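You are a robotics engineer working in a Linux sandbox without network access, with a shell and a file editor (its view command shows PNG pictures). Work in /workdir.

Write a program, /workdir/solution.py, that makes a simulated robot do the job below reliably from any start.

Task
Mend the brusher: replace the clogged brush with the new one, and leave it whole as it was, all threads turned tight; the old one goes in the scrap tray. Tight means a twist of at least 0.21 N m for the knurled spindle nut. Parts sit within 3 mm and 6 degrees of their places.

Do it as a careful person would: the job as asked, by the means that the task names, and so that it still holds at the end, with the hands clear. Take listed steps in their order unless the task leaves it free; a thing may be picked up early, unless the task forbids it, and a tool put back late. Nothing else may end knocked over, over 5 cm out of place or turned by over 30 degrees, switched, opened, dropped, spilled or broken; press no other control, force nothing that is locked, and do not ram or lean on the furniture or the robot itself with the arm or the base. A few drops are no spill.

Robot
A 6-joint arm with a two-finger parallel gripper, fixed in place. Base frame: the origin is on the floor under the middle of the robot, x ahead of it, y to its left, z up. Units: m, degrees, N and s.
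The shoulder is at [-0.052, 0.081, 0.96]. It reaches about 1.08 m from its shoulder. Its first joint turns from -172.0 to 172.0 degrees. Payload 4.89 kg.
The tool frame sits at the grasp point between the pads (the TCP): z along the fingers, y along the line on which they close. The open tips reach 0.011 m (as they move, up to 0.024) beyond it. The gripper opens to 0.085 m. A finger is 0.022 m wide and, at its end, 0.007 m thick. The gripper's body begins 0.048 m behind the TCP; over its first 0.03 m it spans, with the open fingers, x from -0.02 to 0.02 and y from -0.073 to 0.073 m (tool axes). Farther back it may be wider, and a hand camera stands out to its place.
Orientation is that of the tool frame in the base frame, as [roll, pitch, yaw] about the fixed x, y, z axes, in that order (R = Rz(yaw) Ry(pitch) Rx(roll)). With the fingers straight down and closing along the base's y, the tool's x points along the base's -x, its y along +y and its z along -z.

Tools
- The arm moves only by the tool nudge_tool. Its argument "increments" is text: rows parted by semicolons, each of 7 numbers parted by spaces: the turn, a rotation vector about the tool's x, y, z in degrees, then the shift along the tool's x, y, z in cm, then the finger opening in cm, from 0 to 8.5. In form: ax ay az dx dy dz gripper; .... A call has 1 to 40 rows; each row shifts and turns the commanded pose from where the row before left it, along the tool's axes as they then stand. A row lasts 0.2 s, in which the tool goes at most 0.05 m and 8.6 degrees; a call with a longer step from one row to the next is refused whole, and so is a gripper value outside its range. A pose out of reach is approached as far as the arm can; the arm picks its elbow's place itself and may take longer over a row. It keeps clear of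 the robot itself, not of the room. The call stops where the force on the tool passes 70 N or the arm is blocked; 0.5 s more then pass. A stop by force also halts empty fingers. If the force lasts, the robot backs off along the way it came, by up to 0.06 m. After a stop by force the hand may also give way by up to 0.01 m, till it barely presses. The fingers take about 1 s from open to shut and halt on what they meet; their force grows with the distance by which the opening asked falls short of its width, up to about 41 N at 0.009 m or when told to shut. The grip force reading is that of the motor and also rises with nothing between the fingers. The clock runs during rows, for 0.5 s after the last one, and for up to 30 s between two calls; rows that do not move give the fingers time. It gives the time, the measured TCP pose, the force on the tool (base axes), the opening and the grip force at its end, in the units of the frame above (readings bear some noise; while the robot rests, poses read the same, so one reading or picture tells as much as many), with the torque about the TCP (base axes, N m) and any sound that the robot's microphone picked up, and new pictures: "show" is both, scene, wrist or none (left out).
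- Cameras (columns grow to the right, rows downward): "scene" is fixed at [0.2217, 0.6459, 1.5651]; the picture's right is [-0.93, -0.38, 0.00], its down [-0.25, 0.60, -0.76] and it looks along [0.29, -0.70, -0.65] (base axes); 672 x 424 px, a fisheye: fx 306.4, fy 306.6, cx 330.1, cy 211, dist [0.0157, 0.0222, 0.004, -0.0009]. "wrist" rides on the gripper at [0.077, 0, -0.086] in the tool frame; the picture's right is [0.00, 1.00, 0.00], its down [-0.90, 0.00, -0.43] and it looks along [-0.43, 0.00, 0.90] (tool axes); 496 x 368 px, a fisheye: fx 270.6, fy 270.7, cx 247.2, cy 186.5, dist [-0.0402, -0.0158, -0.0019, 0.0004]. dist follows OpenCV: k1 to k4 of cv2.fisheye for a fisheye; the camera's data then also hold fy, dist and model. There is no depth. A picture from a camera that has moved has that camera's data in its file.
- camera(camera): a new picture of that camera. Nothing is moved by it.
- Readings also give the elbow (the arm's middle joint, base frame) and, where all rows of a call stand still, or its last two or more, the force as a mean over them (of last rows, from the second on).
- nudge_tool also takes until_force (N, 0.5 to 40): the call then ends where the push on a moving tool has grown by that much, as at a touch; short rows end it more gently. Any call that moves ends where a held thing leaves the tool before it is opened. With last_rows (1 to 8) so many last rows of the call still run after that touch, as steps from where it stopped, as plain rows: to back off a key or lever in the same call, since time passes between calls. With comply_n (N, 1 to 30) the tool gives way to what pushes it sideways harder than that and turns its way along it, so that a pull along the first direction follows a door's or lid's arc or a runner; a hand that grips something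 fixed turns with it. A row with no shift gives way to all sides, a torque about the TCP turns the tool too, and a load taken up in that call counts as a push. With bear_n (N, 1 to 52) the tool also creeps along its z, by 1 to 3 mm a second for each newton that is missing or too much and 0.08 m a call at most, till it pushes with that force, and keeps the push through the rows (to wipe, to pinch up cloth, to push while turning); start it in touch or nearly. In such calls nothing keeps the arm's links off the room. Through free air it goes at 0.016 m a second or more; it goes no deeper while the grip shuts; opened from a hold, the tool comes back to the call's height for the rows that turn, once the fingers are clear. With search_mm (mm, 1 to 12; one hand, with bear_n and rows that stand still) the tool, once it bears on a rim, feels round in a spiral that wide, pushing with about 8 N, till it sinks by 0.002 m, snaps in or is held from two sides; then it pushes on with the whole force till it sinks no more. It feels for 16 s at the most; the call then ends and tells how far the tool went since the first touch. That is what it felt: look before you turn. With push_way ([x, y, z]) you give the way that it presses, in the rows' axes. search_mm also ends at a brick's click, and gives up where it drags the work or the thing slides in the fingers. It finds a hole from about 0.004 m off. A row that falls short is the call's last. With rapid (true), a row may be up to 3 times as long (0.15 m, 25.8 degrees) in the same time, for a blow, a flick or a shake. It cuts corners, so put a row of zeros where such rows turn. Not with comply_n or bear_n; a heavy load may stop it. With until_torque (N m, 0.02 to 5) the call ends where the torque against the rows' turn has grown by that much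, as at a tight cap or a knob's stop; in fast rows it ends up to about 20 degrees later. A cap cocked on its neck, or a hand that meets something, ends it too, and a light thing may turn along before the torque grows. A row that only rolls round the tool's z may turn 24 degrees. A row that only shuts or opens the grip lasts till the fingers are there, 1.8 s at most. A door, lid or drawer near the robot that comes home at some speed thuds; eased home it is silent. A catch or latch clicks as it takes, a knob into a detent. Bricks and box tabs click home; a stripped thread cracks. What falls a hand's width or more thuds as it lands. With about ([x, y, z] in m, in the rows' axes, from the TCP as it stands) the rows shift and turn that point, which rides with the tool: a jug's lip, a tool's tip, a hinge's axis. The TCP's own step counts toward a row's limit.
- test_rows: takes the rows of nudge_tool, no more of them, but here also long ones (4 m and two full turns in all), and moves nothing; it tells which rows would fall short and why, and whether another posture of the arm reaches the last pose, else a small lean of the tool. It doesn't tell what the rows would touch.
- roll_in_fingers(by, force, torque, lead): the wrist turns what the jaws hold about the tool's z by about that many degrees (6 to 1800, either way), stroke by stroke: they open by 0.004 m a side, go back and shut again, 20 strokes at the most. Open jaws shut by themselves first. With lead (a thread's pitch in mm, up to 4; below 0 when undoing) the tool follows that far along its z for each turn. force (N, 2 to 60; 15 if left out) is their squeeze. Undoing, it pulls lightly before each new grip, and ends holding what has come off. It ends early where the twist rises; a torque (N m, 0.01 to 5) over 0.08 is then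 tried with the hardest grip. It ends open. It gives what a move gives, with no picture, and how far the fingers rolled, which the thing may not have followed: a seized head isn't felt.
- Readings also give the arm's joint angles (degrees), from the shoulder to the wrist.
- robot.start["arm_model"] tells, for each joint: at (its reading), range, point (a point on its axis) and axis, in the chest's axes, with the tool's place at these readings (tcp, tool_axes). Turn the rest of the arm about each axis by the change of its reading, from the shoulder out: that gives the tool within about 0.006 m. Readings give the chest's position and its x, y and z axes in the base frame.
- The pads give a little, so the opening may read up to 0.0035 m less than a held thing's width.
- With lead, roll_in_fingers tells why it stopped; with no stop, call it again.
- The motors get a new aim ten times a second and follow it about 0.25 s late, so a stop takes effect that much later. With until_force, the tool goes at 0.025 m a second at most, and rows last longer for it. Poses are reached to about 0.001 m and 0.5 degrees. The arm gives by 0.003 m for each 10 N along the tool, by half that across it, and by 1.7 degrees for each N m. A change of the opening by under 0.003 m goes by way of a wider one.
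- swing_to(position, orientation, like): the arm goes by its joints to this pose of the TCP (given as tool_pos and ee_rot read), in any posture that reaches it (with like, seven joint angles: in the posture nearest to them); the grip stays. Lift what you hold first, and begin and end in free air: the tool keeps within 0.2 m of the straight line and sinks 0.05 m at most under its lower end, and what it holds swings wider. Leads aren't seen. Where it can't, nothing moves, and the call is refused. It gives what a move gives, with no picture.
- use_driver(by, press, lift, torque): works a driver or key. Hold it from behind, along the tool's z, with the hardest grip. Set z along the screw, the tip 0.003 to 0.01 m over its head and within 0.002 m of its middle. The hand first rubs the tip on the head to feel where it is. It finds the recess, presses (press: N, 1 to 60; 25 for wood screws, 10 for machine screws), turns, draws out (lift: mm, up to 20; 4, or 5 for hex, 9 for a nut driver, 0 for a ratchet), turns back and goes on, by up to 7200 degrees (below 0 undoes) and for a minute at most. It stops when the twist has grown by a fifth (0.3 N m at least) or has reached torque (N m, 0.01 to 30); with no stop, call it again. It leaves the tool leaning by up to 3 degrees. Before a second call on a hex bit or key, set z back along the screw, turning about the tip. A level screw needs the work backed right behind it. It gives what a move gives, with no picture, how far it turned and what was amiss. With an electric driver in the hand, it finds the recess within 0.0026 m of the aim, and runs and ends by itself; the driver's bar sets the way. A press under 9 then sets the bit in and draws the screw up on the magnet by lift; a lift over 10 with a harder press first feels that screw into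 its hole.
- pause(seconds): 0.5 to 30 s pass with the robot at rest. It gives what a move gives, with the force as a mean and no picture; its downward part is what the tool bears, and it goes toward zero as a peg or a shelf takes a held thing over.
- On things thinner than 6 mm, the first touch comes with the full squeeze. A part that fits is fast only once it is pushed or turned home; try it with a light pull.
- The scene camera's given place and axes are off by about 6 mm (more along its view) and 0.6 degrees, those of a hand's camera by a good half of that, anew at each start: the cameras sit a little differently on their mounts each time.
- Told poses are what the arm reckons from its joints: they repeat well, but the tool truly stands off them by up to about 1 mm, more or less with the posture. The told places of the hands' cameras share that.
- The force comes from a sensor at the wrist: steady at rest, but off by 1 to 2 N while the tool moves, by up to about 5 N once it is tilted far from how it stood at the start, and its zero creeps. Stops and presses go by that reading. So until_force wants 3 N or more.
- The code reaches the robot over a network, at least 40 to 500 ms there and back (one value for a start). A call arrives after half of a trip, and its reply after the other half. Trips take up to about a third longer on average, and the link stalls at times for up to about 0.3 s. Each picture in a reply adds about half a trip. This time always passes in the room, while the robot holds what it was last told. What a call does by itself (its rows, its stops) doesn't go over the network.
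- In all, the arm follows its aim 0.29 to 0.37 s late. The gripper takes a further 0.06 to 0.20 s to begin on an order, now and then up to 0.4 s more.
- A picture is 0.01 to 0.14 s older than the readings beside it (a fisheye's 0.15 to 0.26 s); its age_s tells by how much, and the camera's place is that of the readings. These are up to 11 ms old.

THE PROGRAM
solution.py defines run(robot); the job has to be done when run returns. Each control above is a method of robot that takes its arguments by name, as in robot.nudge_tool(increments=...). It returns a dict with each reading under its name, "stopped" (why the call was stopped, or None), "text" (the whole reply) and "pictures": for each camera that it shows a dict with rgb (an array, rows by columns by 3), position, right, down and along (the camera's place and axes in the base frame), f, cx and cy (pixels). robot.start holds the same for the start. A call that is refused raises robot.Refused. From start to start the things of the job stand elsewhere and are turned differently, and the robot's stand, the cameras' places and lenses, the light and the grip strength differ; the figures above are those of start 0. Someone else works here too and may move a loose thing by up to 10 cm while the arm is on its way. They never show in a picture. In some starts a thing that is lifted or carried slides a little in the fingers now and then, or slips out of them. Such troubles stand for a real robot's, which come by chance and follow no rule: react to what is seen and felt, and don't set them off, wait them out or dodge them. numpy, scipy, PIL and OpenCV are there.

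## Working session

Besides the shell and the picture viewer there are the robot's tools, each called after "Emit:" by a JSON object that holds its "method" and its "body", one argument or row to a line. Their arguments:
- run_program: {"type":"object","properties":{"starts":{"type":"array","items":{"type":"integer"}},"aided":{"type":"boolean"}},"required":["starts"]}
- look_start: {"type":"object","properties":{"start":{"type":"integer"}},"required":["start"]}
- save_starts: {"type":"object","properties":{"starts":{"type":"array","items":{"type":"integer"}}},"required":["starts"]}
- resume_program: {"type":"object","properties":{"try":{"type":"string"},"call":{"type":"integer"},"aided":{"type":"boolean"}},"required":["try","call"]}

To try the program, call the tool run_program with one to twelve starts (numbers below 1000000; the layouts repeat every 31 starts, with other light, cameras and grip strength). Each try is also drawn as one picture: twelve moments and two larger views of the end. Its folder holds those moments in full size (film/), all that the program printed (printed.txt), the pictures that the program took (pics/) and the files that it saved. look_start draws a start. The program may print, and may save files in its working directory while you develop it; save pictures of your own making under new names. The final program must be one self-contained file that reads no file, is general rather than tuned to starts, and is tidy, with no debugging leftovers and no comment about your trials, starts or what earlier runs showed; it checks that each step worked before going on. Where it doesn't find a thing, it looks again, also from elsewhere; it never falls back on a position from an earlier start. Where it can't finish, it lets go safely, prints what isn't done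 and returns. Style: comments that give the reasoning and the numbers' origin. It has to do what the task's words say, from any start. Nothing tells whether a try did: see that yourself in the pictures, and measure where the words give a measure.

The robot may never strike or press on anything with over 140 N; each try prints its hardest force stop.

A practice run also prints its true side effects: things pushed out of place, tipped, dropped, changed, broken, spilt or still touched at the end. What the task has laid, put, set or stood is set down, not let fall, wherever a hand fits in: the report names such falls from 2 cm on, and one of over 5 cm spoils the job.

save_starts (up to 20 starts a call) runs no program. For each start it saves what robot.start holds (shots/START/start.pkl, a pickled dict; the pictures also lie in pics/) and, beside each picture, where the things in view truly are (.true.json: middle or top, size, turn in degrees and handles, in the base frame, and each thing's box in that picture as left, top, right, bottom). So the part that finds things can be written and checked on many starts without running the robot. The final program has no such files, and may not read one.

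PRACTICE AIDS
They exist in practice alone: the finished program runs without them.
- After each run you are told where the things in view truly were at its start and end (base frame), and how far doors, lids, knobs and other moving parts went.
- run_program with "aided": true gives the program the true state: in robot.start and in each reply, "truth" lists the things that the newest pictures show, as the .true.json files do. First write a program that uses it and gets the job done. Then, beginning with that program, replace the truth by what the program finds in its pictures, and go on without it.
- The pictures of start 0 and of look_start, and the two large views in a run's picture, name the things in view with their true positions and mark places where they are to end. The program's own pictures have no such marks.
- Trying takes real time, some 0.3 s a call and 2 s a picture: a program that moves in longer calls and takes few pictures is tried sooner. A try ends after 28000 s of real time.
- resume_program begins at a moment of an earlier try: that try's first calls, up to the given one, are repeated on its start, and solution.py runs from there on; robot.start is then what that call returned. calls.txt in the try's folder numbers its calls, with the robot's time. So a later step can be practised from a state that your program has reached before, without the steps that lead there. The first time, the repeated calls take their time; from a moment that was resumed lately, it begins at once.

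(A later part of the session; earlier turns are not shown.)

View /workdir/runs/030_start8/film.png

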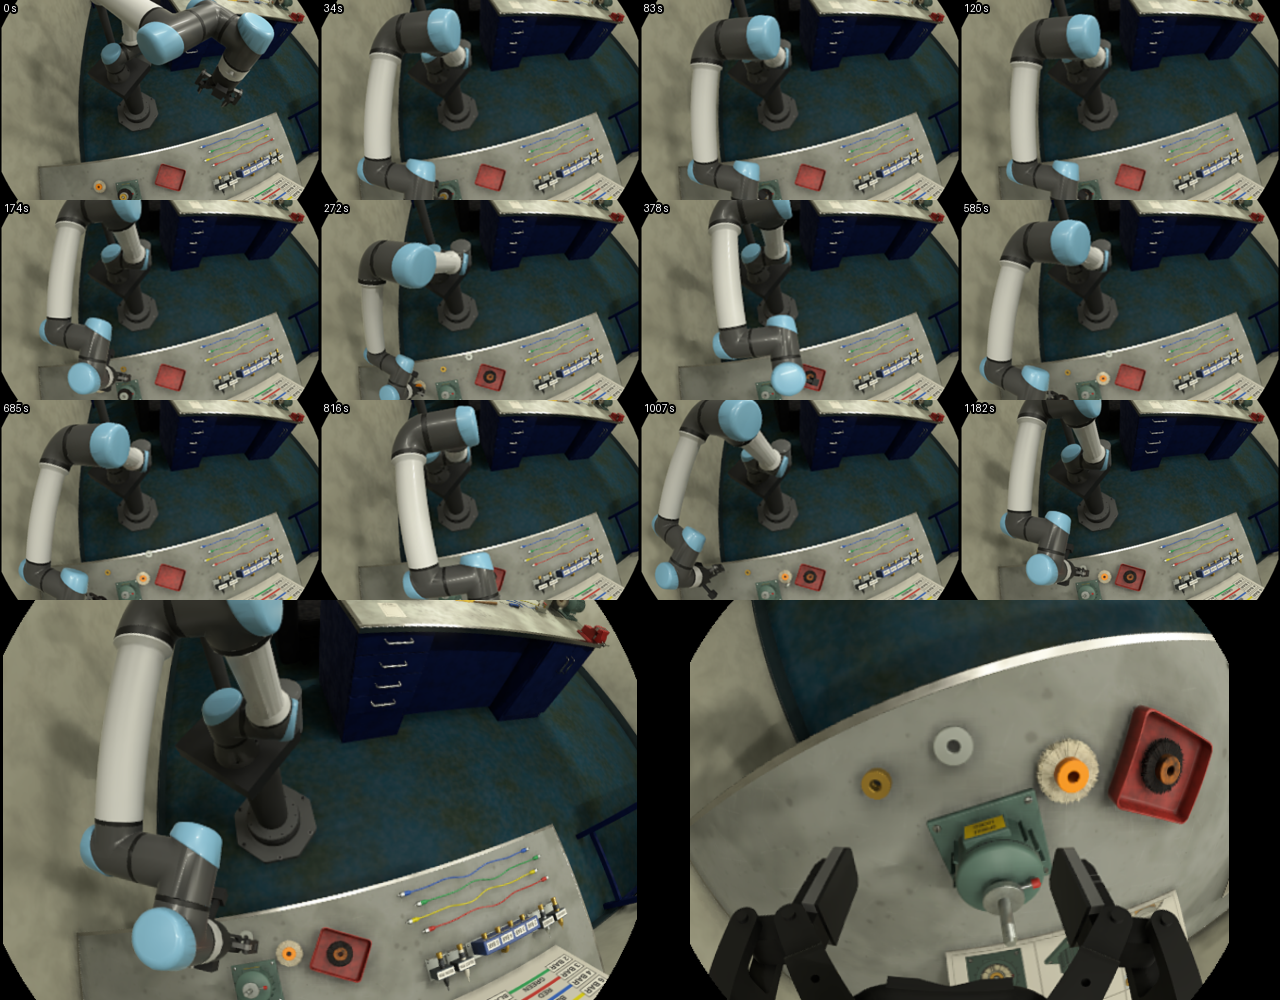

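```bash
cd /workdir && wc -l src/main.py && cat build.sh && sed -n 1,420p src/main.py
```

```text
1358 src/main.py
#!/bin/sh
cd /workdir; cat src/main.py src/shim.py "$@" > solution.py; python3 -c "import ast;ast.parse(open('solution.py').read())"
"""Replace the brusher's clogged brush.

The stack on the locked spindle is, from below: brush, clamp flange, knurled nut. The program
  1. finds the brusher, and measures the spindle's place and the wrist camera's mount together,
  2. unscrews the nut, parks it and the flange on the bench and lays the old brush in the tray,
  3. fits the new brush and the flange, screws the nut down and tightens it by the wrist's torque.
Loose things are looked at anew right before each grip, and held things before each fit.

Lengths are in m, angles in degrees, places in the base frame. A part's place is the middle of its top face.
"""
from collections import namedtuple
from functools import cached_property

import cv2
import numpy as np
from scipy.optimize import least_squares
from scipy.spatial.transform import Rotation

UP = np.array([0.0, 0.0, 1.0])
GRAIN = 0.03                # of the pictures, as a gradient in shares of white per pixel

# The workplace, as measured on it.
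NUT_OVER_BENCH = 0.143      # top of the seated nut, which is flush with the spindle's tip
PLATE_HALF = 0.062          # the brusher's square foot plate
PLATE_HEIGHT = 0.008
PITCH = 0.00175             # M12, right-hand
THREAD = 0.009              # how far the nut rises before it comes off
BORE = 0.0065               # radius of the hole through every part
TRAY_SIZE = np.array([0.14, 0.12])
TRAY_HEIGHT = 0.03
TRAY_FLOOR = 0.004

# The hand.
OPEN = 0.085
SQUEEZE = 0.013             # the grip is hardest from 0.009 short of the width, and the pads give 0.0035
PLAY = 0.016                # the fingers pass a part this much wider than it is
BITE = 0.008                # the fingertips reach this far past the middle of what they grip
TRAVEL = 0.06               # TCP over the spindle's tip: a held brush then clears it by 0.02
SWING = 150                 # a stroke runs between these readings of the last joint, whose range is 170
TILTS = np.arange(-60.0, 61.0, 2.5)    # beyond these the camera or the wrist meets the bench

Pose = namedtuple("Pose", "middle axis")                  # of a part; the axis points out of its top face
Grip = namedtuple("Grip", "place heading tilt width")     # of the hand on a part


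class Mishap(Exception):
    """Something went wrong that a new look and a new try may put right."""


class GaveUp(Exception):
    """The job can't be finished."""


class Part:
    """A ring-shaped part.

    seat: how far its top lies under the spindle's tip when it is fitted.
    rights: the greatest lean from which it falls back on its foot.
    shape: its cylinders from the top down, as (radius, length, colour).
    either_way: it doesn't matter which face is up.
    """

    def __init__(self, name, seat, rights, shape, either_way=False):
        self.name, self.seat, self.rights, self.either_way = name, seat, rights, either_way
        self.radii, self.lengths = np.array([cylinder[:2] for cylinder in shape]).T
        self.colours = [cylinder[2] for cylinder in shape]
        self.rim, self.radius, self.height = self.radii[0], self.radii.max(), self.lengths.sum()
        self.offsets = (self.height + self.lengths) / 2 - self.lengths.cumsum()    # of their middles from the part's
        self.cylinders = list(zip(self.radii, self.lengths, self.offsets))

    def extents(self, axis):
        """How far each cylinder reaches above and below its own middle."""
        rise = np.minimum(abs(axis[..., 2:]), 1.0)
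        return self.lengths / 2 * rise + self.radii * np.sqrt(1 - rise ** 2)

    def below(self, axis):
        """How far the part reaches below its middle."""
        return (self.extents(axis) - self.offsets * axis[..., 2:]).max(-1)

    def upright(self, top):
        return Pose(top - self.height / 2 * UP, UP)

    def top(self, pose):
        return pose.middle + self.height / 2 * pose.axis


NUT = Part("spindle nut", 0.0, 35, [(0.0155, 0.012, "brass"), (0.0105, 0.005, "brass")])
FLANGE = Part("clamp flange", 0.017, 60, [(0.0195, 0.010, "grey")], either_way=True)
OLD_BRUSH = Part("clogged brush", 0.027, 68, [(0.0176, 0.012, None), (0.0355, 0.010, "dark"), (0.0176, 0.002, None)],
                 either_way=True)
NEW_BRUSH = Part("new brush", 0.027, 68, [(0.0176, 0.012, "orange"), (0.0355, 0.010, "pale"), (0.0176, 0.002, "orange")])


# ---------------------------------------------------------------- geometry

def ramp(x, zero, one):
    """A soft threshold: 0 at `zero`, 1 at `one`."""
    return np.clip((x - zero) / (one - zero), 0.0, 1.0)


def way(heading):
    """Level unit vectors with the given headings."""
    angle = np.radians(heading)
    return np.stack([np.cos(angle), np.sin(angle), np.zeros_like(angle)], -1)


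def unit(vectors):
    return vectors / (np.linalg.norm(vectors, axis=-1, keepdims=True) + 1e-12)


def lean(axis):
    """The angle between an axis and the upright."""
    return np.degrees(np.arccos(np.clip(axis[..., 2], -1.0, 1.0)))


def at_height(place, z):
    return np.array([place[0], place[1], z])


def apart(a, b):
    """Level distance."""
    return np.linalg.norm((a - b)[..., :2], axis=-1)


def corners(xs, ys, zs):
    return np.array([[x, y, z] for x in xs for y in ys for z in zs])


def level_grid(middle, half, step):
    ticks = np.arange(-round(half / step), round(half / step) + 1) * step
    x, y = np.meshgrid(ticks, ticks)
    return middle + np.stack([x, y, np.zeros_like(x)], -1)


def tool_axes(heading, tilt=0.0):
    """Fingers down, the wrist camera looking along `heading`, the fingertips tilted that way by `tilt`."""
    ahead, angle = way(heading), np.radians(tilt)[..., None]
    across, along = np.cross(UP, ahead), np.sin(angle) * ahead - np.cos(angle) * UP
    return np.stack([np.cross(across, along), across, along], -1)


def tip_length(gap):
    """How far the fingertips reach beyond the TCP. They swing on links, from 0.024 when shut to 0.011 when open."""
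    return np.sqrt(0.0571 ** 2 - (gap / 2 - 0.005) ** 2) - 0.0325


def fingertips(width):
    """The fingertips' corners in the tool frame, as they close on a width."""
    return corners((-0.011, 0.011), (-width / 2 - 0.007, width / 2 + 0.007), (tip_length(width),))


def hand_outline(gap):
    """Points on the hand behind the fingertips, in the tool frame: so close that the spindle fits between no two."""
    half, tip, ring = gap / 2, tip_length(gap), way(np.arange(0.0, 360.0, 15.0))
    depth = np.linspace(-0.02, 0.02, 4)
    return np.vstack([corners((-0.011, 0.011), (-half - 0.016, half + 0.016), (tip - 0.03,)),            # fingers
                      corners(depth, (-half - 0.028, half + 0.028), (tip - 0.052,)),                     # knuckles
                      corners(depth, np.linspace(-0.073, 0.073, 11), (-0.048,)),                         # linkage
                      corners(np.linspace(0.032, 0.092, 5), np.linspace(-0.03, 0.03, 5), (-0.08,)),      # camera
                      0.045 * ring - 0.08 * UP, 0.06 * ring - 0.13 * UP])                                # housing


# ---------------------------------------------------------------- pictures

class View:
    """One fisheye picture: its geometry, and maps of how well each pixel fits each colour."""

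    def __init__(self, picture):
        u, _, vt = np.linalg.svd(np.array([picture[k] for k in ("right", "down", "along")], float))
        self.place = self.told_place = np.array(picture["position"], float)
        self.axes = self.told_axes = u @ vt
        self.focal = np.array([picture["f"], picture["fy"]], float)
        self.centre = np.array([picture["cx"], picture["cy"]], float)
        self.lens = np.array([1.0, *picture["dist"]])[::-1]
        # Bench, walls and paper are the bright, plain pixels: making them white removes cast and exposure.
        rgb = picture["rgb"].astype(np.float32)
        pixels = rgb[::3, ::3].reshape(-1, 3)
        light = pixels.mean(1)
        plain = (light >= np.percentile(light, 60)) & (np.ptp(pixels, axis=1) < 0.3 * light)
        self.rgb = rgb / np.median(pixels[plain] if plain.any() else pixels, axis=0).clip(1)
        self.colours = self._classify(cv2.GaussianBlur(self.rgb, (0, 0), 0.8))
        self.clear = np.ones(rgb.shape[:2], np.float32)

    @staticmethod
    def _classify(rgb):
        """The thresholds lie between these measured shares of r, g, b: brass .43 .37 .20, hub .53 .35 .12,
        tray .50 .25 .25, housing .30 .36 .34, bench .33 .33 .33; clogged bristles have a fifth of its light."""
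        light = rgb.mean(2)
        r, g, b = np.moveaxis(rgb / (3 * light[..., None] + 0.03), 2, 0)
        yellowish = ramp(r - b, 0.07, 0.13) * ramp(g - b, 0.04, 0.09) * ramp(light, 0.2, 0.35)
        tint = np.maximum(abs(r - g), abs(g - b))
        return {
            "brass": yellowish * ramp((r - g) / np.maximum(r - b, 0.05), 0.46, 0.40),    # 0.3 to 0.43; hubs from 0.45
            "orange": yellowish * ramp(r - g, 0.06, 0.10),
            "red": ramp(r - g, 0.08, 0.14) * ramp(g - b, 0.08, 0.04) * ramp(light, 0.1, 0.2),
            "green": ramp(g - r, 0.015, 0.04) * ramp(b - g, 0.04, 0.015) * ramp(light, 0.1, 0.2) * ramp(light, 0.95, 0.75),
            "dark": ramp(light, 0.42, 0.28) * ramp(g - r, 0.06, 0.03),
            "grey": ramp(tint, 0.055, 0.03) * ramp(light, 0.3, 0.45),
            "pale": ramp(tint, 0.10, 0.07) * ramp(light, 0.35, 0.5),
        }

    @cached_property
    def edges(self):
        """The gradient at twice its angle, so that its sign drops out; of length 1 on the ridge of any clear edge."""
        gx, gy = gradients(self.rgb)
        energy = (gx * gx + gy * gy).sum(2) + GRAIN ** 2
        weight = 1 / np.sqrt(energy * cv2.dilate(energy, np.ones((5, 5), np.uint8)))
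        return np.dstack([(gx * gx - gy * gy).sum(2) * weight, (2 * gx * gy).sum(2) * weight])

    def remount(self, mount):
        """Correct the told camera by a shift and a rotation vector (rad), both in its own axes."""
        self.place = self.told_place + mount[:3] @ self.told_axes
        self.axes = Rotation.from_rotvec(mount[3:]).as_matrix() @ self.told_axes

    def hide(self, points):
        """Leave out of account whatever lies behind the hull of these points."""
        cv2.fillConvexPoly(self.clear, cv2.convexHull(self.project(points).astype(np.int32)), 0.0)

    def project(self, points):
        q = (points - self.place) @ self.axes.T
        off_axis = np.hypot(q[..., 0], q[..., 1]) + 1e-12
        angle = np.minimum(np.arctan2(off_axis, q[..., 2]), 1.5)    # the lens model folds back beyond 90 degrees
        bent = angle * np.polyval(self.lens, angle ** 2)
        return q[..., :2] * (bent / off_axis)[..., None] * self.focal + self.centre

    def ray(self, pixel):
        v = (np.asarray(pixel, float) - self.centre) / self.focal
        bent = angle = np.hypot(*v) + 1e-12
        for _ in range(8):
            angle = bent / np.polyval(self.lens, angle ** 2)
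        return np.array([*(v / bent * np.sin(angle)), np.cos(angle)]) @ self.axes

    def sample(self, image, points, smoothing=cv2.INTER_LINEAR):
        """The image's values at a 2-D array of points; 0 outside the picture."""
        uv = self.project(points).astype(np.float32)
        return cv2.remap(image, uv[..., 0], uv[..., 1], smoothing)

    def share(self, colour, rings):
        """For each ring of points, the share of its visible ones that have the colour. At least 40 % must show."""
        seen = self.sample(self.clear, rings)
        hits = (self.sample(self.colours[colour], rings) * seen).sum(-1)
        return hits / np.maximum(seen.sum(-1), 0.4 * seen.shape[-1])


def gradients(image):
    smooth = cv2.GaussianBlur(image, (0, 0), 0.7)
    return [cv2.Sobel(smooth, cv2.CV_32F, *order, scale=0.125) for order in ((1, 0), (0, 1))]


def peaks(score, least, spacing, most):
    """Rows and columns of the highest local maxima."""
    score = score.astype(np.float32)
    rows, cols = np.nonzero((score >= cv2.dilate(score, np.ones((spacing, spacing), np.uint8))) & (score > least))
    order = np.argsort(-score[rows, cols])[:most]
    return list(zip(rows[order], cols[order]))


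def find_brusher(view):
    """The nut's top, roughly, or None.

    Each brass spot is tried at all distances against the rings that the brusher shows on its near side:
    nut, black bristles, housing, foot plate, bench. The leaflet's drawings lack the black bristles.
    """
    rings = (("brass", 0.011, 0.005, 180), ("dark", 0.030, 0.039, 100), ("green", 0.045, 0.085, 100),
             ("green", 0.055, 0.135, 100), ("grey", 0.082, NUT_OVER_BENCH, 100))
    best, found = 0.25, None    # the brusher scores 0.3 to 0.9, anything else under 0.1
    for row, col in peaks(cv2.GaussianBlur(view.colours["brass"] * view.clear, (0, 0), 4), 0.15, 7, 80):
        tops = view.place + np.geomspace(0.15, 1.5, 70)[:, None] * view.ray((col, row)) + 0.005 * UP
        facing = np.degrees(np.arctan2(view.place[1] - tops[:, 1], view.place[0] - tops[:, 0]))
        score = np.ones(len(tops))
        for colour, radius, depth, spread in rings:
            arc = way(facing[:, None] + np.linspace(-spread, spread, 15))
            score *= view.share(colour, tops[:, None] + radius * arc - depth * UP)
        score = np.convolve(score, np.ones(3) / 3, "same")
        if score.max() > best:
            best, found = score.max(), score ** 3 @ tops / (score ** 3).sum()
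    return found


def find_facing(views, spindle, roughly):
    """The heading of the brusher's far side, which is that of the bench. A ring round the body is green four
    times, at the corners of the foot plate: the phase of that pattern gives it to a degree."""
    angles = np.arange(0.0, 360.0, 3.0)
    ring = (spindle + (PLATE_HALF + 0.01) * way(angles) - (NUT_OVER_BENCH - PLATE_HEIGHT) * UP)[None]
    green = sum((view.sample(view.colours["green"], ring) - 0.5) * view.sample(view.clear, ring) for view in views)[0]
    corner = np.degrees(np.angle(green @ np.exp(4j * np.radians(angles)))) / 4
    return roughly + (corner - roughly) % 90 - 45


def colour_fit(view, part, top):
    """How well the colours that the upright part shows from above fit the picture round `top`, 0 to 1."""
    ring, inner, fit = way(np.arange(0.0, 360.0, 15.0)), BORE, 1.0
    for radius, depth, colour in zip(part.radii, part.lengths.cumsum() - part.lengths, part.colours):
        if colour and radius > inner:
            fit = min(fit, view.share(colour, (top + (0.45 * inner + 0.55 * radius) * ring - depth * UP)[None])[0])
        inner = radius
    return fit


def match_rings(view, part, middle, within):
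    """The best places for the part's top in the level plane through `middle`, as (score, place).

    Redrawn on that plane, bore and rim are two concentric circles of known size. They are matched by the
    direction of the edges alone, which holds in glare and shade and for the grey flange on the grey bench.
    """
    step = 0.001
    grid = level_grid(middle, within + 0.025, step)
    gx, gy = gradients(view.sample(view.rgb, grid))
    weight = (view.sample(view.clear, grid) > 0.99) / ((gx * gx + gy * gy).sum(2) + GRAIN ** 2)
    cos_edge, sin_edge = (gx * gx - gy * gy).sum(2) * weight, (2 * gx * gy).sum(2) * weight
    x, y, _ = np.moveaxis(level_grid(np.zeros(3), 0.023, step), 2, 0)
    doubled = 2 * np.arctan2(y, x)
    match = (apart(grid, middle) <= within).astype(float)
    for radius in (BORE, part.rim):
        band = np.exp(-0.5 * ((np.hypot(x, y) - radius) / 0.0006) ** 2)
        band /= band.sum()
        match *= np.sqrt(np.maximum(cv2.filter2D(cos_edge, -1, band * np.cos(doubled))
                                    + cv2.filter2D(sin_edge, -1, band * np.sin(doubled)), 0))
    return [(match[peak], grid[peak]) for peak in peaks(match, 0.1, 9, 12)]


def find_part(view, part, middle, within):
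    """The part's top, if it shows near `middle` and at that height; else None."""
    best, found = 0.42, None    # the parts score 0.6 to 0.95, anything else under 0.4
    for match, top in match_rings(view, part, middle, within):
        score = match * min(1.4 * colour_fit(view, part, top), 1.0)    # glare may bleach a third of a ring
        if score > best:
            best, found = score, top
    return None if found is None else centre_on_edges(view, part, found)


def centre_on_edges(view, part, top):
    """Refine a part's top to some 0.3 mm: fit the two circles to the steepest edges along 72 spokes."""
    spokes = way(np.arange(0.0, 360.0, 5.0))
    offsets = np.linspace(-0.002, 0.002, 41)
    radii = np.array([BORE, part.rim])
    for _ in range(3):
        terms, shifts = [], []
        for is_rim, radius in enumerate(radii):
            points = top + (radius + offsets)[None, :, None] * spokes[:, None]
            profile = cv2.GaussianBlur(view.sample(view.rgb, points, cv2.INTER_CUBIC), (0, 0), 2.5, sigmaY=0.8)
            slope = np.gradient(profile, axis=1)
            # Out of the dark bore the picture always gets lighter; beyond the rim may lie anything.
            edge = (np.linalg.norm(slope, axis=2) if is_rim else slope[..., 0]).argmax(1)
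            good = (edge > 2) & (edge < len(offsets) - 3) & (view.sample(view.clear, points).min(1) > 0.99)
            terms += [[*spoke[:2], 1 - is_rim, is_rim] for spoke in spokes[good]]
            shifts += list(offsets[edge[good]] * 1000)
        if len(terms) < 30:
            return None
        fit = least_squares(lambda mm: np.r_[np.array(terms) @ mm - shifts, 0.1 * mm], np.zeros(4),
                            loss="cauchy", f_scale=0.25).x / 1000
        top, radii = top + [fit[0], fit[1], 0.0], radii + fit[2:]
    return top


def wire_frame(radius, length, offset):
    """Points on the edges of a cylinder on the z axis, seen from the side of +x, and the edges' directions."""
    ring, count = way(np.arange(7.5, 360.0, 15.0)), int(length / 0.003) + 1
    flank = (offset + ((np.arange(count) + 0.5) / count - 0.5) * length)[:, None] * UP
    points = [radius * ring + (offset + side * length / 2) * UP for side in (-1, 1)]
    points += [flank + [0.0, side * radius, 0.0] for side in (-1, 1)]
    return np.vstack(points), np.vstack([np.cross(UP, ring)] * 2 + [np.tile(UP, (2 * count, 1))])


def pierces(cylinders, points, eyes, behind=False):
    """For each eye and point: whether the line of sight meets a cylinder before the point, or also behind it."""
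    sight = eyes[:, None] - points
    nearest = -(points[:, :2] * sight[..., :2]).sum(-1) / ((sight[..., :2] ** 2).sum(-1) + 1e-12)
    hit = np.zeros(nearest.shape, bool)
    for radius, length, offset in cylinders:    # shrunk a little, so that points on them don't count
        ends = [(offset + side * (length / 2 - 0.0002) - points[:, 2]) / (sight[..., 2] + 1e-12) for side in (-1, 1)]
        enter, leave = np.maximum(np.minimum(*ends), -1.0 * behind), np.maximum(*ends)
        closest = points[:, :2] + np.minimum(np.maximum(nearest, enter), leave)[..., None] * sight[..., :2]
        hit |= (leave > enter) & (np.hypot(closest[..., 0], closest[..., 1]) < radius - 0.0004)
    return hit


def pose_fit(view, part, middles, axes, blur):
    """How well each pose fits the picture, 0 to 1: edges where the part's visible edges are, its colour just
    inside its outline and not just outside. The edges alone would be drawn to shadows and to the knurl's glints."""
    across = unit(np.cross(axes, view.place - middles))
    frames = np.stack([np.cross(across, axes), across, axes], 1)    # z is the part's axis, x points to the camera
    eyes = (frames @ (view.place - middles)[..., None])[..., 0]

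    def placed(points):
        return middles[:, None] + points @ frames

    def share(colour, cylinders, margin, hidden):
        points = np.vstack([wire_frame(r + margin, max(length + 2 * margin, 0), offset)[0] for r, length, offset in cylinders])
        seen = ~hidden(points) * view.sample(view.clear, placed(points))
        return (seen * view.sample(view.colours[colour], placed(points))).sum(1) / (seen.sum(1) + 1)

    wires = [wire_frame(*cylinder) for cylinder in part.cylinders] + [[a[:48:2] for a in wire_frame(BORE, part.height, 0)]]
    points, directions = (np.vstack(a) for a in zip(*wires))
    step = view.project(placed(points + 0.001 * directions)) - view.project(placed(points))
    doubled = 2 * np.arctan2(step[..., 1], step[..., 0])
    edges = view.sample(cv2.GaussianBlur(view.edges, (0, 0), blur), placed(points))
    seen = ~pierces(part.cylinders, points, eyes) * view.sample(view.clear, placed(points))
    along = -(edges[..., 0] * np.cos(doubled) + edges[..., 1] * np.sin(doubled))
    fit = np.maximum((along * seen).sum(1), 0) / (seen.sum(1) + 0.1 * len(points))
    for colour in set(part.colours) - {None}:
        own = [cylinder for cylinder, its in zip(part.cylinders, part.colours) if its == colour]
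        others = [cylinder for cylinder in part.cylinders if cylinder not in own]
        fit *= share(colour, own, -0.002, lambda points: pierces(others, points, eyes)) ** 2
        if colour not in ("grey", "pale"):    # the bench has these too
            fit *= (1 - share(colour, own, 0.002, lambda points: pierces(own, points, eyes, behind=True))) ** 2
    return fit


def find_pose(views, part, middle, axes=None, tries=600):
    """The pose within some 0.01 of `middle` that fits all views best, as (score, pose).

    Rival guesses, one for each axis (26 all round, if none is given), each move to the mean of their best
    random variants. From round to round the variants get finer and the weakest rivals drop out.
    """
    if axes is None:
        axes = unit(np.delete(corners(*[(-1.0, 0.0, 1.0)] * 3), 13, axis=0))
    rivals, random = np.array([[*middle, *axis] for axis in axes]), np.random.default_rng(0)
    for shrink in 0.8 ** np.arange(13):
        count = tries // len(rivals)
```

```bash
cd /workdir && sed -n 420,880p src/main.py
```

```text
        count = tries // len(rivals)
        variants = rivals[:, None] + shrink * np.repeat([0.004, 0.2], 3) * random.normal(size=(len(rivals), count, 6))
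        flat = variants.reshape(-1, 6)
        scores = np.mean([pose_fit(view, part, flat[:, :3], unit(flat[:, 3:]), 2.5 * shrink) for view in views], 0)
        scores = scores.reshape(len(rivals), count)
        best = np.arange(len(rivals))[:, None], np.argsort(-scores)[:, :count // 12 + 2]
        merits = scores[best].mean(1)
        rivals = variants[best].mean(1)[np.argsort(-merits)[:int(0.74 * len(rivals) + 0.5)]]
        rivals[:, 3:] = unit(rivals[:, 3:])
    return merits.max(), Pose(rivals[0, :3], rivals[0, 3:])


class Tray:
    def __init__(self, middle, heading):
        self.middle, self.sides = middle, way(np.array([heading, heading + 90.0]))
        self.floor = middle + TRAY_FLOOR * UP

    def beyond_rim(self, places):
        """How far the places lie outside the rim; negative inside."""
        return (abs((places - self.middle) @ self.sides.T) - TRAY_SIZE / 2).max(-1)


def find_tray(view, middle, within):
    """The tray, as a red rectangle with no red round it, or None. Seen at half its height, the near wall's
    foot and the far wall's rim stand out alike, so the middle is true. Hidden parts count neither way."""
    step = 0.004
    grid = level_grid(middle + TRAY_HEIGHT / 2 * UP, within + 0.11, step)
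    red = (2 * view.sample(view.colours["red"], grid) - 1) * view.sample(view.clear, grid)
    best, found = 0.45, None    # 1 if it shows whole, 0.5 if half of it does
    for heading in np.arange(0.0, 180.0, 6.0):
        beyond = Tray(np.zeros(3), heading).beyond_rim(level_grid(np.zeros(3), 0.12, step))
        inside, around = beyond < 0, (beyond > 0.002) & (beyond < 0.02)
        match = cv2.filter2D(red, -1, 0.6 * inside / inside.sum() - 0.4 * around / around.sum(),
                             borderType=cv2.BORDER_CONSTANT) * (apart(grid, middle) <= within)
        if match.max() > best:
            best = match.max()
            found = Tray(at_height(grid[np.unravel_index(match.argmax(), match.shape)], middle[2]), heading)
    return found


def bare_bench(view, middle, half):
    """A grid on the bench, and how far each of its points is from anything that isn't bare bench."""
    step = 0.004
    grid = level_grid(middle, half, step)
    bare = view.sample(view.colours["grey"] * view.clear, grid) > 0.5
    bare = cv2.medianBlur(np.pad(bare, 2).astype(np.uint8), 3)    # stains are no obstacles
    return grid, cv2.distanceTransform(bare, cv2.DIST_L2, 5)[2:-2, 2:-2] * step


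# ---------------------------------------------------------------- the arm

class Arm:
    """Moves in base coordinates on top of the relative rows of nudge_tool."""

    def __init__(self, robot):
        self.robot, self.reading = robot, robot.start
        self.opening = OPEN
        self.aim, self.aim_axes = self.place, self.axes    # the commanded pose, from which the rows count
        self.mount = np.zeros(6)                           # the wrist camera's measured mounting error
        camera = View(robot.start["pictures"]["wrist"])
        self.to_camera = camera.axes @ (camera.place - self.place)    # from the TCP, in the camera's axes
        model = robot.start["arm_model"]
        base, shoulder, _, elbow, wrist1, wrist2, wrist3 = np.array(model["point"])
        lateral, wrist2_axis = np.array(model["axis"])[[1, 5]]
        self.base = base + robot.start["chest position"]
        self.sideways = (wrist2 - base) @ lateral
        self.length = sum(np.linalg.norm(np.cross(link, lateral)) for link in (elbow - shoulder, wrist1 - elbow))
        self.wrist_length = abs((wrist3 - wrist2) @ wrist2_axis)
        self.hand_length = np.linalg.norm(np.cross(model["tcp"] - wrist2, wrist2_axis))

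    @property
    def place(self):
        return np.array(self.reading["tool_pos"])

    @property
    def axes(self):
        return Rotation.from_euler("xyz", self.reading["ee_rot"], degrees=True).as_matrix()

    @property
    def heading(self):
        """The commanded heading, counted on through full turns as the last joint does."""
        by_joints = self.reading["joint angles"][0] - self.reading["joint angles"][-1]
        heading = np.degrees(np.arctan2(-self.aim_axes[0, 1], self.aim_axes[1, 1]))
        return by_joints + (heading - by_joints + 180) % 360 - 180

    @property
    def tilt(self):
        return np.degrees(np.arcsin(self.aim_axes[:, 2] @ way(self.heading)))

    def outward(self, place):
        """The first joint's angle for a place: at this heading the last joint is in the middle of its range."""
        x, y, _ = np.moveaxis(place - self.base, -1, 0)
        return np.degrees(np.arctan2(y, x) - np.arcsin(np.minimum(self.sideways / np.hypot(x, y), 1.0)))

    def wrist(self, place, axes):
        """The middles of the wrist's three housings for a pose of the tool, and whether the arm gets there:
        with 0.012 of its length and 5 degrees of the last joint in hand."""
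        third = place - self.hand_length * axes[..., 2]
        lateral = way(self.outward(third) + 90)
        back = unit(np.cross(axes[..., 2], lateral))
        second = third - self.wrist_length * back
        first = second - self.sideways * lateral
        reached = ((np.linalg.norm(first - self.base, axis=-1) < self.length - 0.012)
                   & ((back * axes[..., 0]).sum(-1) < -np.cos(np.radians(165))))
        return np.stack([first, second, third], -2), reached

    def within_reach(self, place):
        """The place, drawn in toward the robot until the upright hand gets there."""
        for _ in range(100):
            if self.wrist(place, tool_axes(self.outward(place)))[1]:
                break
            place = place - 0.01 * way(self.outward(place))
        return place

    def _send(self, rows, **options):
        text = "; ".join(" ".join(f"{v:.4f}" for v in (*turn, *(100 * shift), 100 * self.opening))
                         for turn, shift in rows)
        self.reading = self.robot.nudge_tool(increments=text, **options)
        return self.reading["stopped"]

    def _follow(self, poses, **options):
        """Run through the poses, a row each. Returns why it was stopped, or None."""
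        for first in range(0, len(poses), 40):
            rows = []
            for place, axes in poses[first:first + 40]:
                rows.append((Rotation.from_matrix(self.aim_axes.T @ axes).as_rotvec(degrees=True).round(4),
                             self.aim_axes.T @ (place - self.aim)))
                self.aim, self.aim_axes = place, axes
            stopped = self._send(rows, **options)
            if stopped:
                self.aim, self.aim_axes = self.place, self.axes
                return stopped
        return None

    def move(self, place, heading=None, tilt=None, speed=0.15):
        """A straight move through free air, eased in and out, that ends at rest."""
        start = np.array([*self.aim, self.heading, self.tilt])
        end = np.array([*place, start[3] if heading is None else heading, start[4] if tilt is None else tilt])
        change = end - start
        # Easing makes the fastest row 1.5 times the mean: that stays under the limits of 0.05 and 8.6 degrees.
        count = int(max(np.linalg.norm(change[:3]) / (0.2 * speed), np.hypot(*change[3:]) / 5.2)) + 1
        shares = np.minimum(np.arange(1, count + 3) / count, 1.0)
        steps = [start + share * share * (3 - 2 * share) * change for share in shares]
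        stopped = self._follow([(step[:3], tool_axes(*step[3:])) for step in steps])
        if stopped:
            raise Mishap(stopped)
        # What is left between aim and reading is put down to the aim, so that the next move makes up for it.
        miss = self.place - self.aim
        trust = 1.0 if np.linalg.norm(miss) > 0.002 else 0.6
        twist = Rotation.from_matrix(self.axes @ self.aim_axes.T).as_rotvec()
        self.aim, self.aim_axes = self.aim + trust * miss, Rotation.from_rotvec(trust * twist).as_matrix() @ self.aim_axes

    def feel(self, z, force=4.0, step=0.002):
        """Go straight down or up to the height z, but stop at a touch. Returns whether there was one.
        The stop comes 0.3 s late, so 0.002 a row adds no more than some 7 N."""
        start, axes = self.aim, self.aim_axes
        heights = np.linspace(start[2], z, int(abs(z - start[2]) / step) + 2)[1:]
        stopped = self._follow([(at_height(start, height), axes) for height in heights], until_force=force)
        if stopped and "on the row's line" in stopped:
            self.aim, self.aim_axes = at_height(start, self.place[2]), axes
        elif stopped:
            raise Mishap(stopped)
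        return bool(stopped)

    def roll(self, angle, advance=0.0, step=24.0, **options):
        """Turn about the fingers' axis, clockwise from above, and go along it. Returns why it stopped, or None."""
        count = int(np.ceil(abs(angle) / step))
        return self._follow([(self.aim + share * advance * self.aim_axes[:, 2],
                              self.aim_axes @ Rotation.from_euler("z", share * angle, degrees=True).as_matrix())
                             for share in np.minimum(np.arange(1, count + 2) / count, 1.0)], **options)

    def turn_to(self, heading):
        """Roll the upright hand to a heading, quicker than a move would."""
        if abs(self.heading - heading) > 0.1:
            stopped = self.roll(self.heading - heading)
            if stopped:
                raise Mishap(stopped)

    def ease(self):
        """After a call that bears, the aim lies beyond the tool by what the arm gives: take that back."""
        give = self.axes @ ([0.00015, 0.00015, 0.0003] * (self.axes.T @ self.reading["force"]))
        self.aim = self.place - give
        self._follow([(self.place, self.aim_axes)] * 2)

    def seek_hole(self):
        """Feel round with the held part, which touches a pin, until the pin is in its hole."""
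        stopped = self._follow([(self.aim, self.aim_axes)] * 4, bear_n=10, search_mm=4)
        if not stopped:
            self.ease()

    def fingers(self, opening):
        self.opening = np.clip(opening, 0.0, OPEN)
        self._follow([(self.aim, self.aim_axes)])

    def holds(self, width):
        return self.opening < width and abs(self.reading["finger_gap"] - width) < 0.004

    def wait(self, seconds):
        self.reading = self.robot.pause(seconds=seconds)

    def look(self, picture=None):
        """A view through the wrist camera, with the hand masked. The boxes trace its outline in the pictures."""
        view = View(picture or self.robot.camera(camera="wrist")["pictures"]["wrist"])
        view.told_place = self.place + self.to_camera @ view.told_axes    # so that eye and hand share one frame
        view.remount(self.mount)
        inner, tip = self.reading["finger_gap"] / 2 - 0.002, tip_length(self.reading["finger_gap"]) + 0.002
        boxes = [corners((-0.035, 0.035), (-0.04, 0.04), (-0.085, -0.072))]
        for side in (-1, 1):
            boxes.append(corners((-0.012, 0.012), (side * inner, side * (inner + 0.013)), (tip - 0.045, tip)))
            boxes.append(np.vstack([corners((-0.02, 0.02), (side * inner, side * (inner + 0.028)), (tip - 0.052,)),
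                                    corners((-0.02, 0.02), (side * 0.015, side * 0.075), (-0.08,))]))
        for box in boxes:
            view.hide(self.place + box @ self.axes.T)
        return view


# ---------------------------------------------------------------- the job

class Job:
    def __init__(self, robot):
        self.robot, self.arm = robot, Arm(robot)
        self.spindle = None     # the middle of its tip
        self.facing = None      # the heading from the bench's near edge to its far one
        self.tray = None
        self.seen = {}          # each part's last known pose
        self.fallen = set()     # the parts that may now lie any way up
        self.missed = []        # the tool's axes in grips that have just failed
        self.scrapped = False   # the clogged brush has been laid in the tray
        self.held = None
        self.in_hand = None     # the held part's pose in the tool frame
        self.width = OPEN       # of what was gripped last

    @property
    def bench(self):
        return self.spindle[2] - NUT_OVER_BENCH

    @property
    def outward(self):
        return self.arm.outward(self.spindle)

    def near_spindle(self, ahead, left):
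        """A place on the bench, counted from the spindle across and along the bench."""
        return at_height(self.spindle + ahead * way(self.facing) + left * way(self.facing + 90), self.bench)

    def from_spindle(self, places):
        """The other way round: how far ahead of the spindle and to its left the places lie."""
        return [(places - self.spindle) @ way(self.facing + turn) for turn in (0, 90)]

    def on_spindle(self, part):
        return part in self.seen and apart(self.seen[part].middle, self.spindle) < 0.005

    def floor_under(self, place):
        in_tray = self.tray is not None and self.tray.beyond_rim(place) < 0
        return self.bench + TRAY_FLOOR * in_tray

    def over_floor(self, part, pose):
        """How far the part's lowest point is above the bench or the tray's floor."""
        return pose.middle[2] - part.below(pose.axis) - self.floor_under(pose.middle)

    # ---- finding the spindle

    def spot_brusher(self):
        """Yield rough places of the nut: first from the start's pictures, then from a look round."""
        arm, pictures = self.arm, self.robot.start["pictures"]
        home = arm.place
        yield find_brusher(arm.look(pictures["wrist"]))
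        yield find_brusher(View(pictures["scene"]))
        # Drawn in to 0.45 from the robot's axis, the hand can turn and tilt clear of the room.
        lookout = home - max(apart(home, arm.base) - 0.45, 0) * way(arm.outward(home))
        for turn in (0, 45, 90, -45, -90):
            arm.move(lookout)
            arm.move(lookout, arm.outward(lookout) + turn, 15)
            yield find_brusher(arm.look())
            yield find_brusher(View(self.robot.camera(camera="scene")["pictures"]["scene"]))

    def solve_spindle(self, sightings, height=None):
        """Fit the spindle's place and the camera's mount to all sightings (view, pixel, its error in px).
        Returns the worst miss in units of those errors."""
        spread = np.array([0.003] * 3 + [np.radians(0.35)] * 3)    # the mount's stated error

        def misses(x):
            out = [x[3:] / spread, [0.0 if height is None else (x[2] - height) / 0.0003]]
            for view, pixel, error in sightings:
                view.remount(x[3:])
                out.append((view.project(x[:3]) - pixel) / error)
            return np.concatenate(out)

        fit = least_squares(misses, np.r_[self.spindle, self.arm.mount], x_scale=0.001)
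        self.spindle, self.arm.mount = fit.x[:3], fit.x[3:]
        return abs(fit.fun).max()

    def measure_spindle(self, rough, height):
        """Close in on the nut and measure it. Returns whether all that was seen and felt agrees."""
        arm, self.spindle, sightings = self.arm, rough, []
        heading = self.facing = self.outward
        # Two views from the start's height, which is known to be free, give the distance.
        for side in (-0.08, 0.08):
            arm.move(arm.within_reach(at_height(self.near_spindle(-0.11, side), height)), heading, 0)
            view = arm.look()
            top = find_brusher(view)
            if top is None:
                return False
            sightings.append((view, view.project(top), 3.0))
            self.spindle = top
        if self.solve_spindle(sightings) > 3:
            return False
        # A mounting error turns with the hand and the spindle doesn't: three headings tell them apart.
        sightings = []
        for over, turn in ((0.11, 0), (0.11, -120), (0.045, -120), (0.045, 120), (0.045, 0)):
            arm.move(arm.within_reach(self.spindle + over * UP))
            arm.turn_to(heading + turn)
            arm.wait(0.5)
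            view = arm.look()
            top = find_part(view, NUT, self.spindle, 0.03)
            if top is None:
                return False
            sightings.append((view, view.project(top), 0.8))
            if len(sightings) > 1:
                self.solve_spindle(sightings)
        # Only a touch tells the nut's height from the camera's.
        tip = tip_length(0.0)
        arm.fingers(0.0)
        arm.move(self.spindle + (tip + 0.015) * UP, heading, 0)
        touched = arm.feel(self.spindle[2] + tip - 0.015)
        worst = self.solve_spindle(sightings, arm.place[2] - tip) if touched else np.inf
        self.facing = find_facing([sighting[0] for sighting in sightings], self.spindle, heading)
        arm.move(self.spindle + TRAVEL * UP)
        arm.fingers(OPEN)
        return worst < 4

    def find_spindle(self):
        arm, height = self.arm, self.arm.place[2]
        for rough in self.spot_brusher():
            try:
                if rough is not None and self.measure_spindle(rough, height):
                    self.seen = {part: part.upright(self.spindle - part.seat * UP) for part in (NUT, FLANGE, OLD_BRUSH)}
                    return
            except Mishap as mishap:
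                print(f"Looking again: {mishap}.")
            arm.mount, self.spindle = np.zeros(6), None
            arm.move(at_height(arm.within_reach(at_height(arm.place, height)), height))
        raise GaveUp("the brusher was not found")

    # ---- getting about

    def rise(self):
        """Straight up to the travelling height."""
        arm, z = self.arm, self.spindle[2] + TRAVEL
        if arm.aim[2] < z - 0.002:
            arm.move(at_height(arm.aim, z), speed=0.1)

    def go_over(self, place, heading, tilt=0.0):
        """Travel to above a place. The hand turns while it is upright, as a tilted one would swing the wrist wide."""
        arm, goal = self.arm, at_height(place, self.spindle[2] + TRAVEL)
        self.rise()
        if max(abs(tilt), abs(arm.tilt)) > 2 and abs(heading - arm.heading) > 20:
            arm.move(arm.within_reach(arm.aim), tilt=0)
            arm.move(arm.within_reach(goal), heading, 0)
        arm.move(goal, heading, tilt)
        self.check_held()

    def look_down(self, place):
        """A view from the travelling height with `place` in its middle, and the held part masked."""
        arm = self.arm
        lookout = arm.within_reach(at_height(place, self.spindle[2] + TRAVEL))
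        self.go_over(lookout, arm.outward(lookout))
        view = arm.look()
        if self.held:
            middle, axis = self.held_pose()
            frame = Rotation.align_vectors([axis], [UP])[0]
            view.hide(middle + frame.apply(np.vstack([wire_frame(radius + 0.004, length + 0.004, offset)[0]
                                                      for radius, length, offset in self.held.cylinders])))
        return view

    def look_round(self, place):
        """Three views of a place from all sides, some 20 degrees off the vertical."""
        arm, views = self.arm, []
        for turn in (0, 115, -115):
            heading = arm.outward(place) + turn
            self.go_over(arm.within_reach(at_height(place, self.spindle[2] + TRAVEL) - 0.03 * way(heading)), arm.heading)
            arm.turn_to(heading)
            arm.wait(0.5)
            views.append(arm.look())
        return views

    # ---- finding loose things

    def lookouts(self, last):
        """Where a thing was last, then a tour of the bench on both sides of the brusher."""
        tour = [self.near_spindle(ahead, left) for ahead, left in
                ((-0.05, 0.0), (0.0, -0.2), (-0.15, -0.2), (-0.18, 0.0), (-0.15, 0.2), (0.0, 0.2), (0.0, 0.35), (0.0, -0.33))]
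        return tour if last is None else [last] + sorted(tour, key=lambda place: apart(place, last))

    def behind_leaflet(self, place):
        """What shows on the bench's plane back there is a drawing on the leaflet."""
        return self.from_spindle(place)[0] > 0.17

    def spot_upright(self, view, part, middle, within):
        """The pose of a part that stands on the bench or in the tray near `middle`, or None."""
        top = find_part(view, part, at_height(middle, self.floor_under(middle) + part.height), within)
        if top is not None and self.floor_under(top) != self.floor_under(middle):
            top = find_part(view, part, at_height(top, self.floor_under(top) + part.height), 0.01)
        return None if top is None or self.behind_leaflet(top) else part.upright(top)

    def clues(self, view, part, place):
        """Places where a fallen part may be: its rings, and blobs of its colour, low down or on the brusher."""
        level = self.bench + part.height
        clues = [top - part.height / 2 * UP for _, top in match_rings(view, part, at_height(place, level), 0.3)[:3]]
        colour = next(filter(None, part.colours))
        blobs = view.colours[colour] * view.clear
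        if colour == "grey":    # on the grey bench only its edges stand out
            blobs = cv2.erode(blobs, np.ones((7, 7), np.uint8)) * np.linalg.norm(view.edges, axis=2) ** 2
        for row, col in peaks(cv2.GaussianBlur(blobs, (0, 0), 330 * part.radius), 0.04, 15, 40):
            ray = view.ray((col, row))
            heights = np.array([self.bench + 0.015, *(self.spindle[2] + np.array([-0.045, -0.02, 0.005]))])
            low, *high = view.place + ((heights - view.place[2]) / min(ray[2], -0.01))[:, None] * ray
            clues += [low] + [middle for middle in high if apart(middle, self.spindle) < 0.05]
        return [clue for clue in clues if apart(clue, place) < 0.25 and not self.behind_leaflet(clue)][:16]

    def trust(self, part, score, pose):
        """How far to believe a fitted pose: from 1 on it is sure, under 0.5 it is nothing."""
        # A part rests on bench, tray or brusher. On the spindle it lies no lower than its seat: what looks like
        # the flange below that is the spindle's collar.
        off, over = apart(pose.middle, self.spindle), self.over_floor(part, pose)
        lowest = NUT_OVER_BENCH - part.seat - part.height if off < 0.01 else 0.0
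        if not lowest - 0.008 < over < (NUT_OVER_BENCH if off < 0.07 else TRAY_HEIGHT) + 0.008:
            return 0.0
        if part is not FLANGE:
            return score / 0.16    # coloured parts score 0.2 to 0.45, look-alikes up to 0.13
        # The flange scores 0.6, but only 0.27 on its edge. The straight edges of bench, leaflet and tray mimic
        # a steep flange with up to 0.41, so a weak fit counts only where it stands on the open bench.
        in_the_open = -0.17 < self.from_spindle(pose.middle)[0] < 0.1 and abs(self.tray.beyond_rim(pose.middle)) > 0.012
        stands = abs(pose.axis[2]) < 0.22 and abs(over) < 0.004 and in_the_open
        return score / 0.43 if score > 0.43 or abs(pose.axis[2]) > 0.9 or stands else 0.0

    def spot_fallen(self, part, place):
        """The likeliest pose of a part that lies any way up near `place`, as (trust, pose). One view can't tell
        height from distance, so three are fitted together, and three more are then taken round the best guess."""
        views, clues = self.look_round(place), []
        for clue in (clue for view in views for clue in self.clues(view, part, place)):
            if all(np.linalg.norm(clue - other) > 0.008 for other in clues):
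                clues.append(clue)
        guesses = [find_pose(views, part, clue, tries=260) for clue in clues]
        score, pose = max(guesses, key=lambda scored: self.trust(part, *scored), default=(0.0, None))
        if pose is None or self.trust(part, score, pose) < 0.5:
            return 0.0, None
        score, pose = find_pose(self.look_round(pose.middle), part, pose.middle)
        return self.trust(part, score, pose), pose

    def settle(self, part, pose):
        """Put a measured pose right by what must hold: the spindle centres a part, and the floor levels it.
        The lowest thing to lean on is the foot plate."""
        middle, axis = pose
        if part is FLANGE and axis[2] < 0:
            axis = -axis
        level = np.sign(axis[2]) * UP
        if apart(middle, self.spindle) < 0.005 and middle[2] - part.height / 2 < self.spindle[2] - 0.004:
            return Pose(at_height(self.spindle, middle[2]), level)
        if self.over_floor(part, pose) < 0.003 and 2 * part.radius * np.hypot(*axis[:2]) < PLATE_HEIGHT - 0.001:
            if axis[2] > 0:
                self.fallen.discard(part)
```

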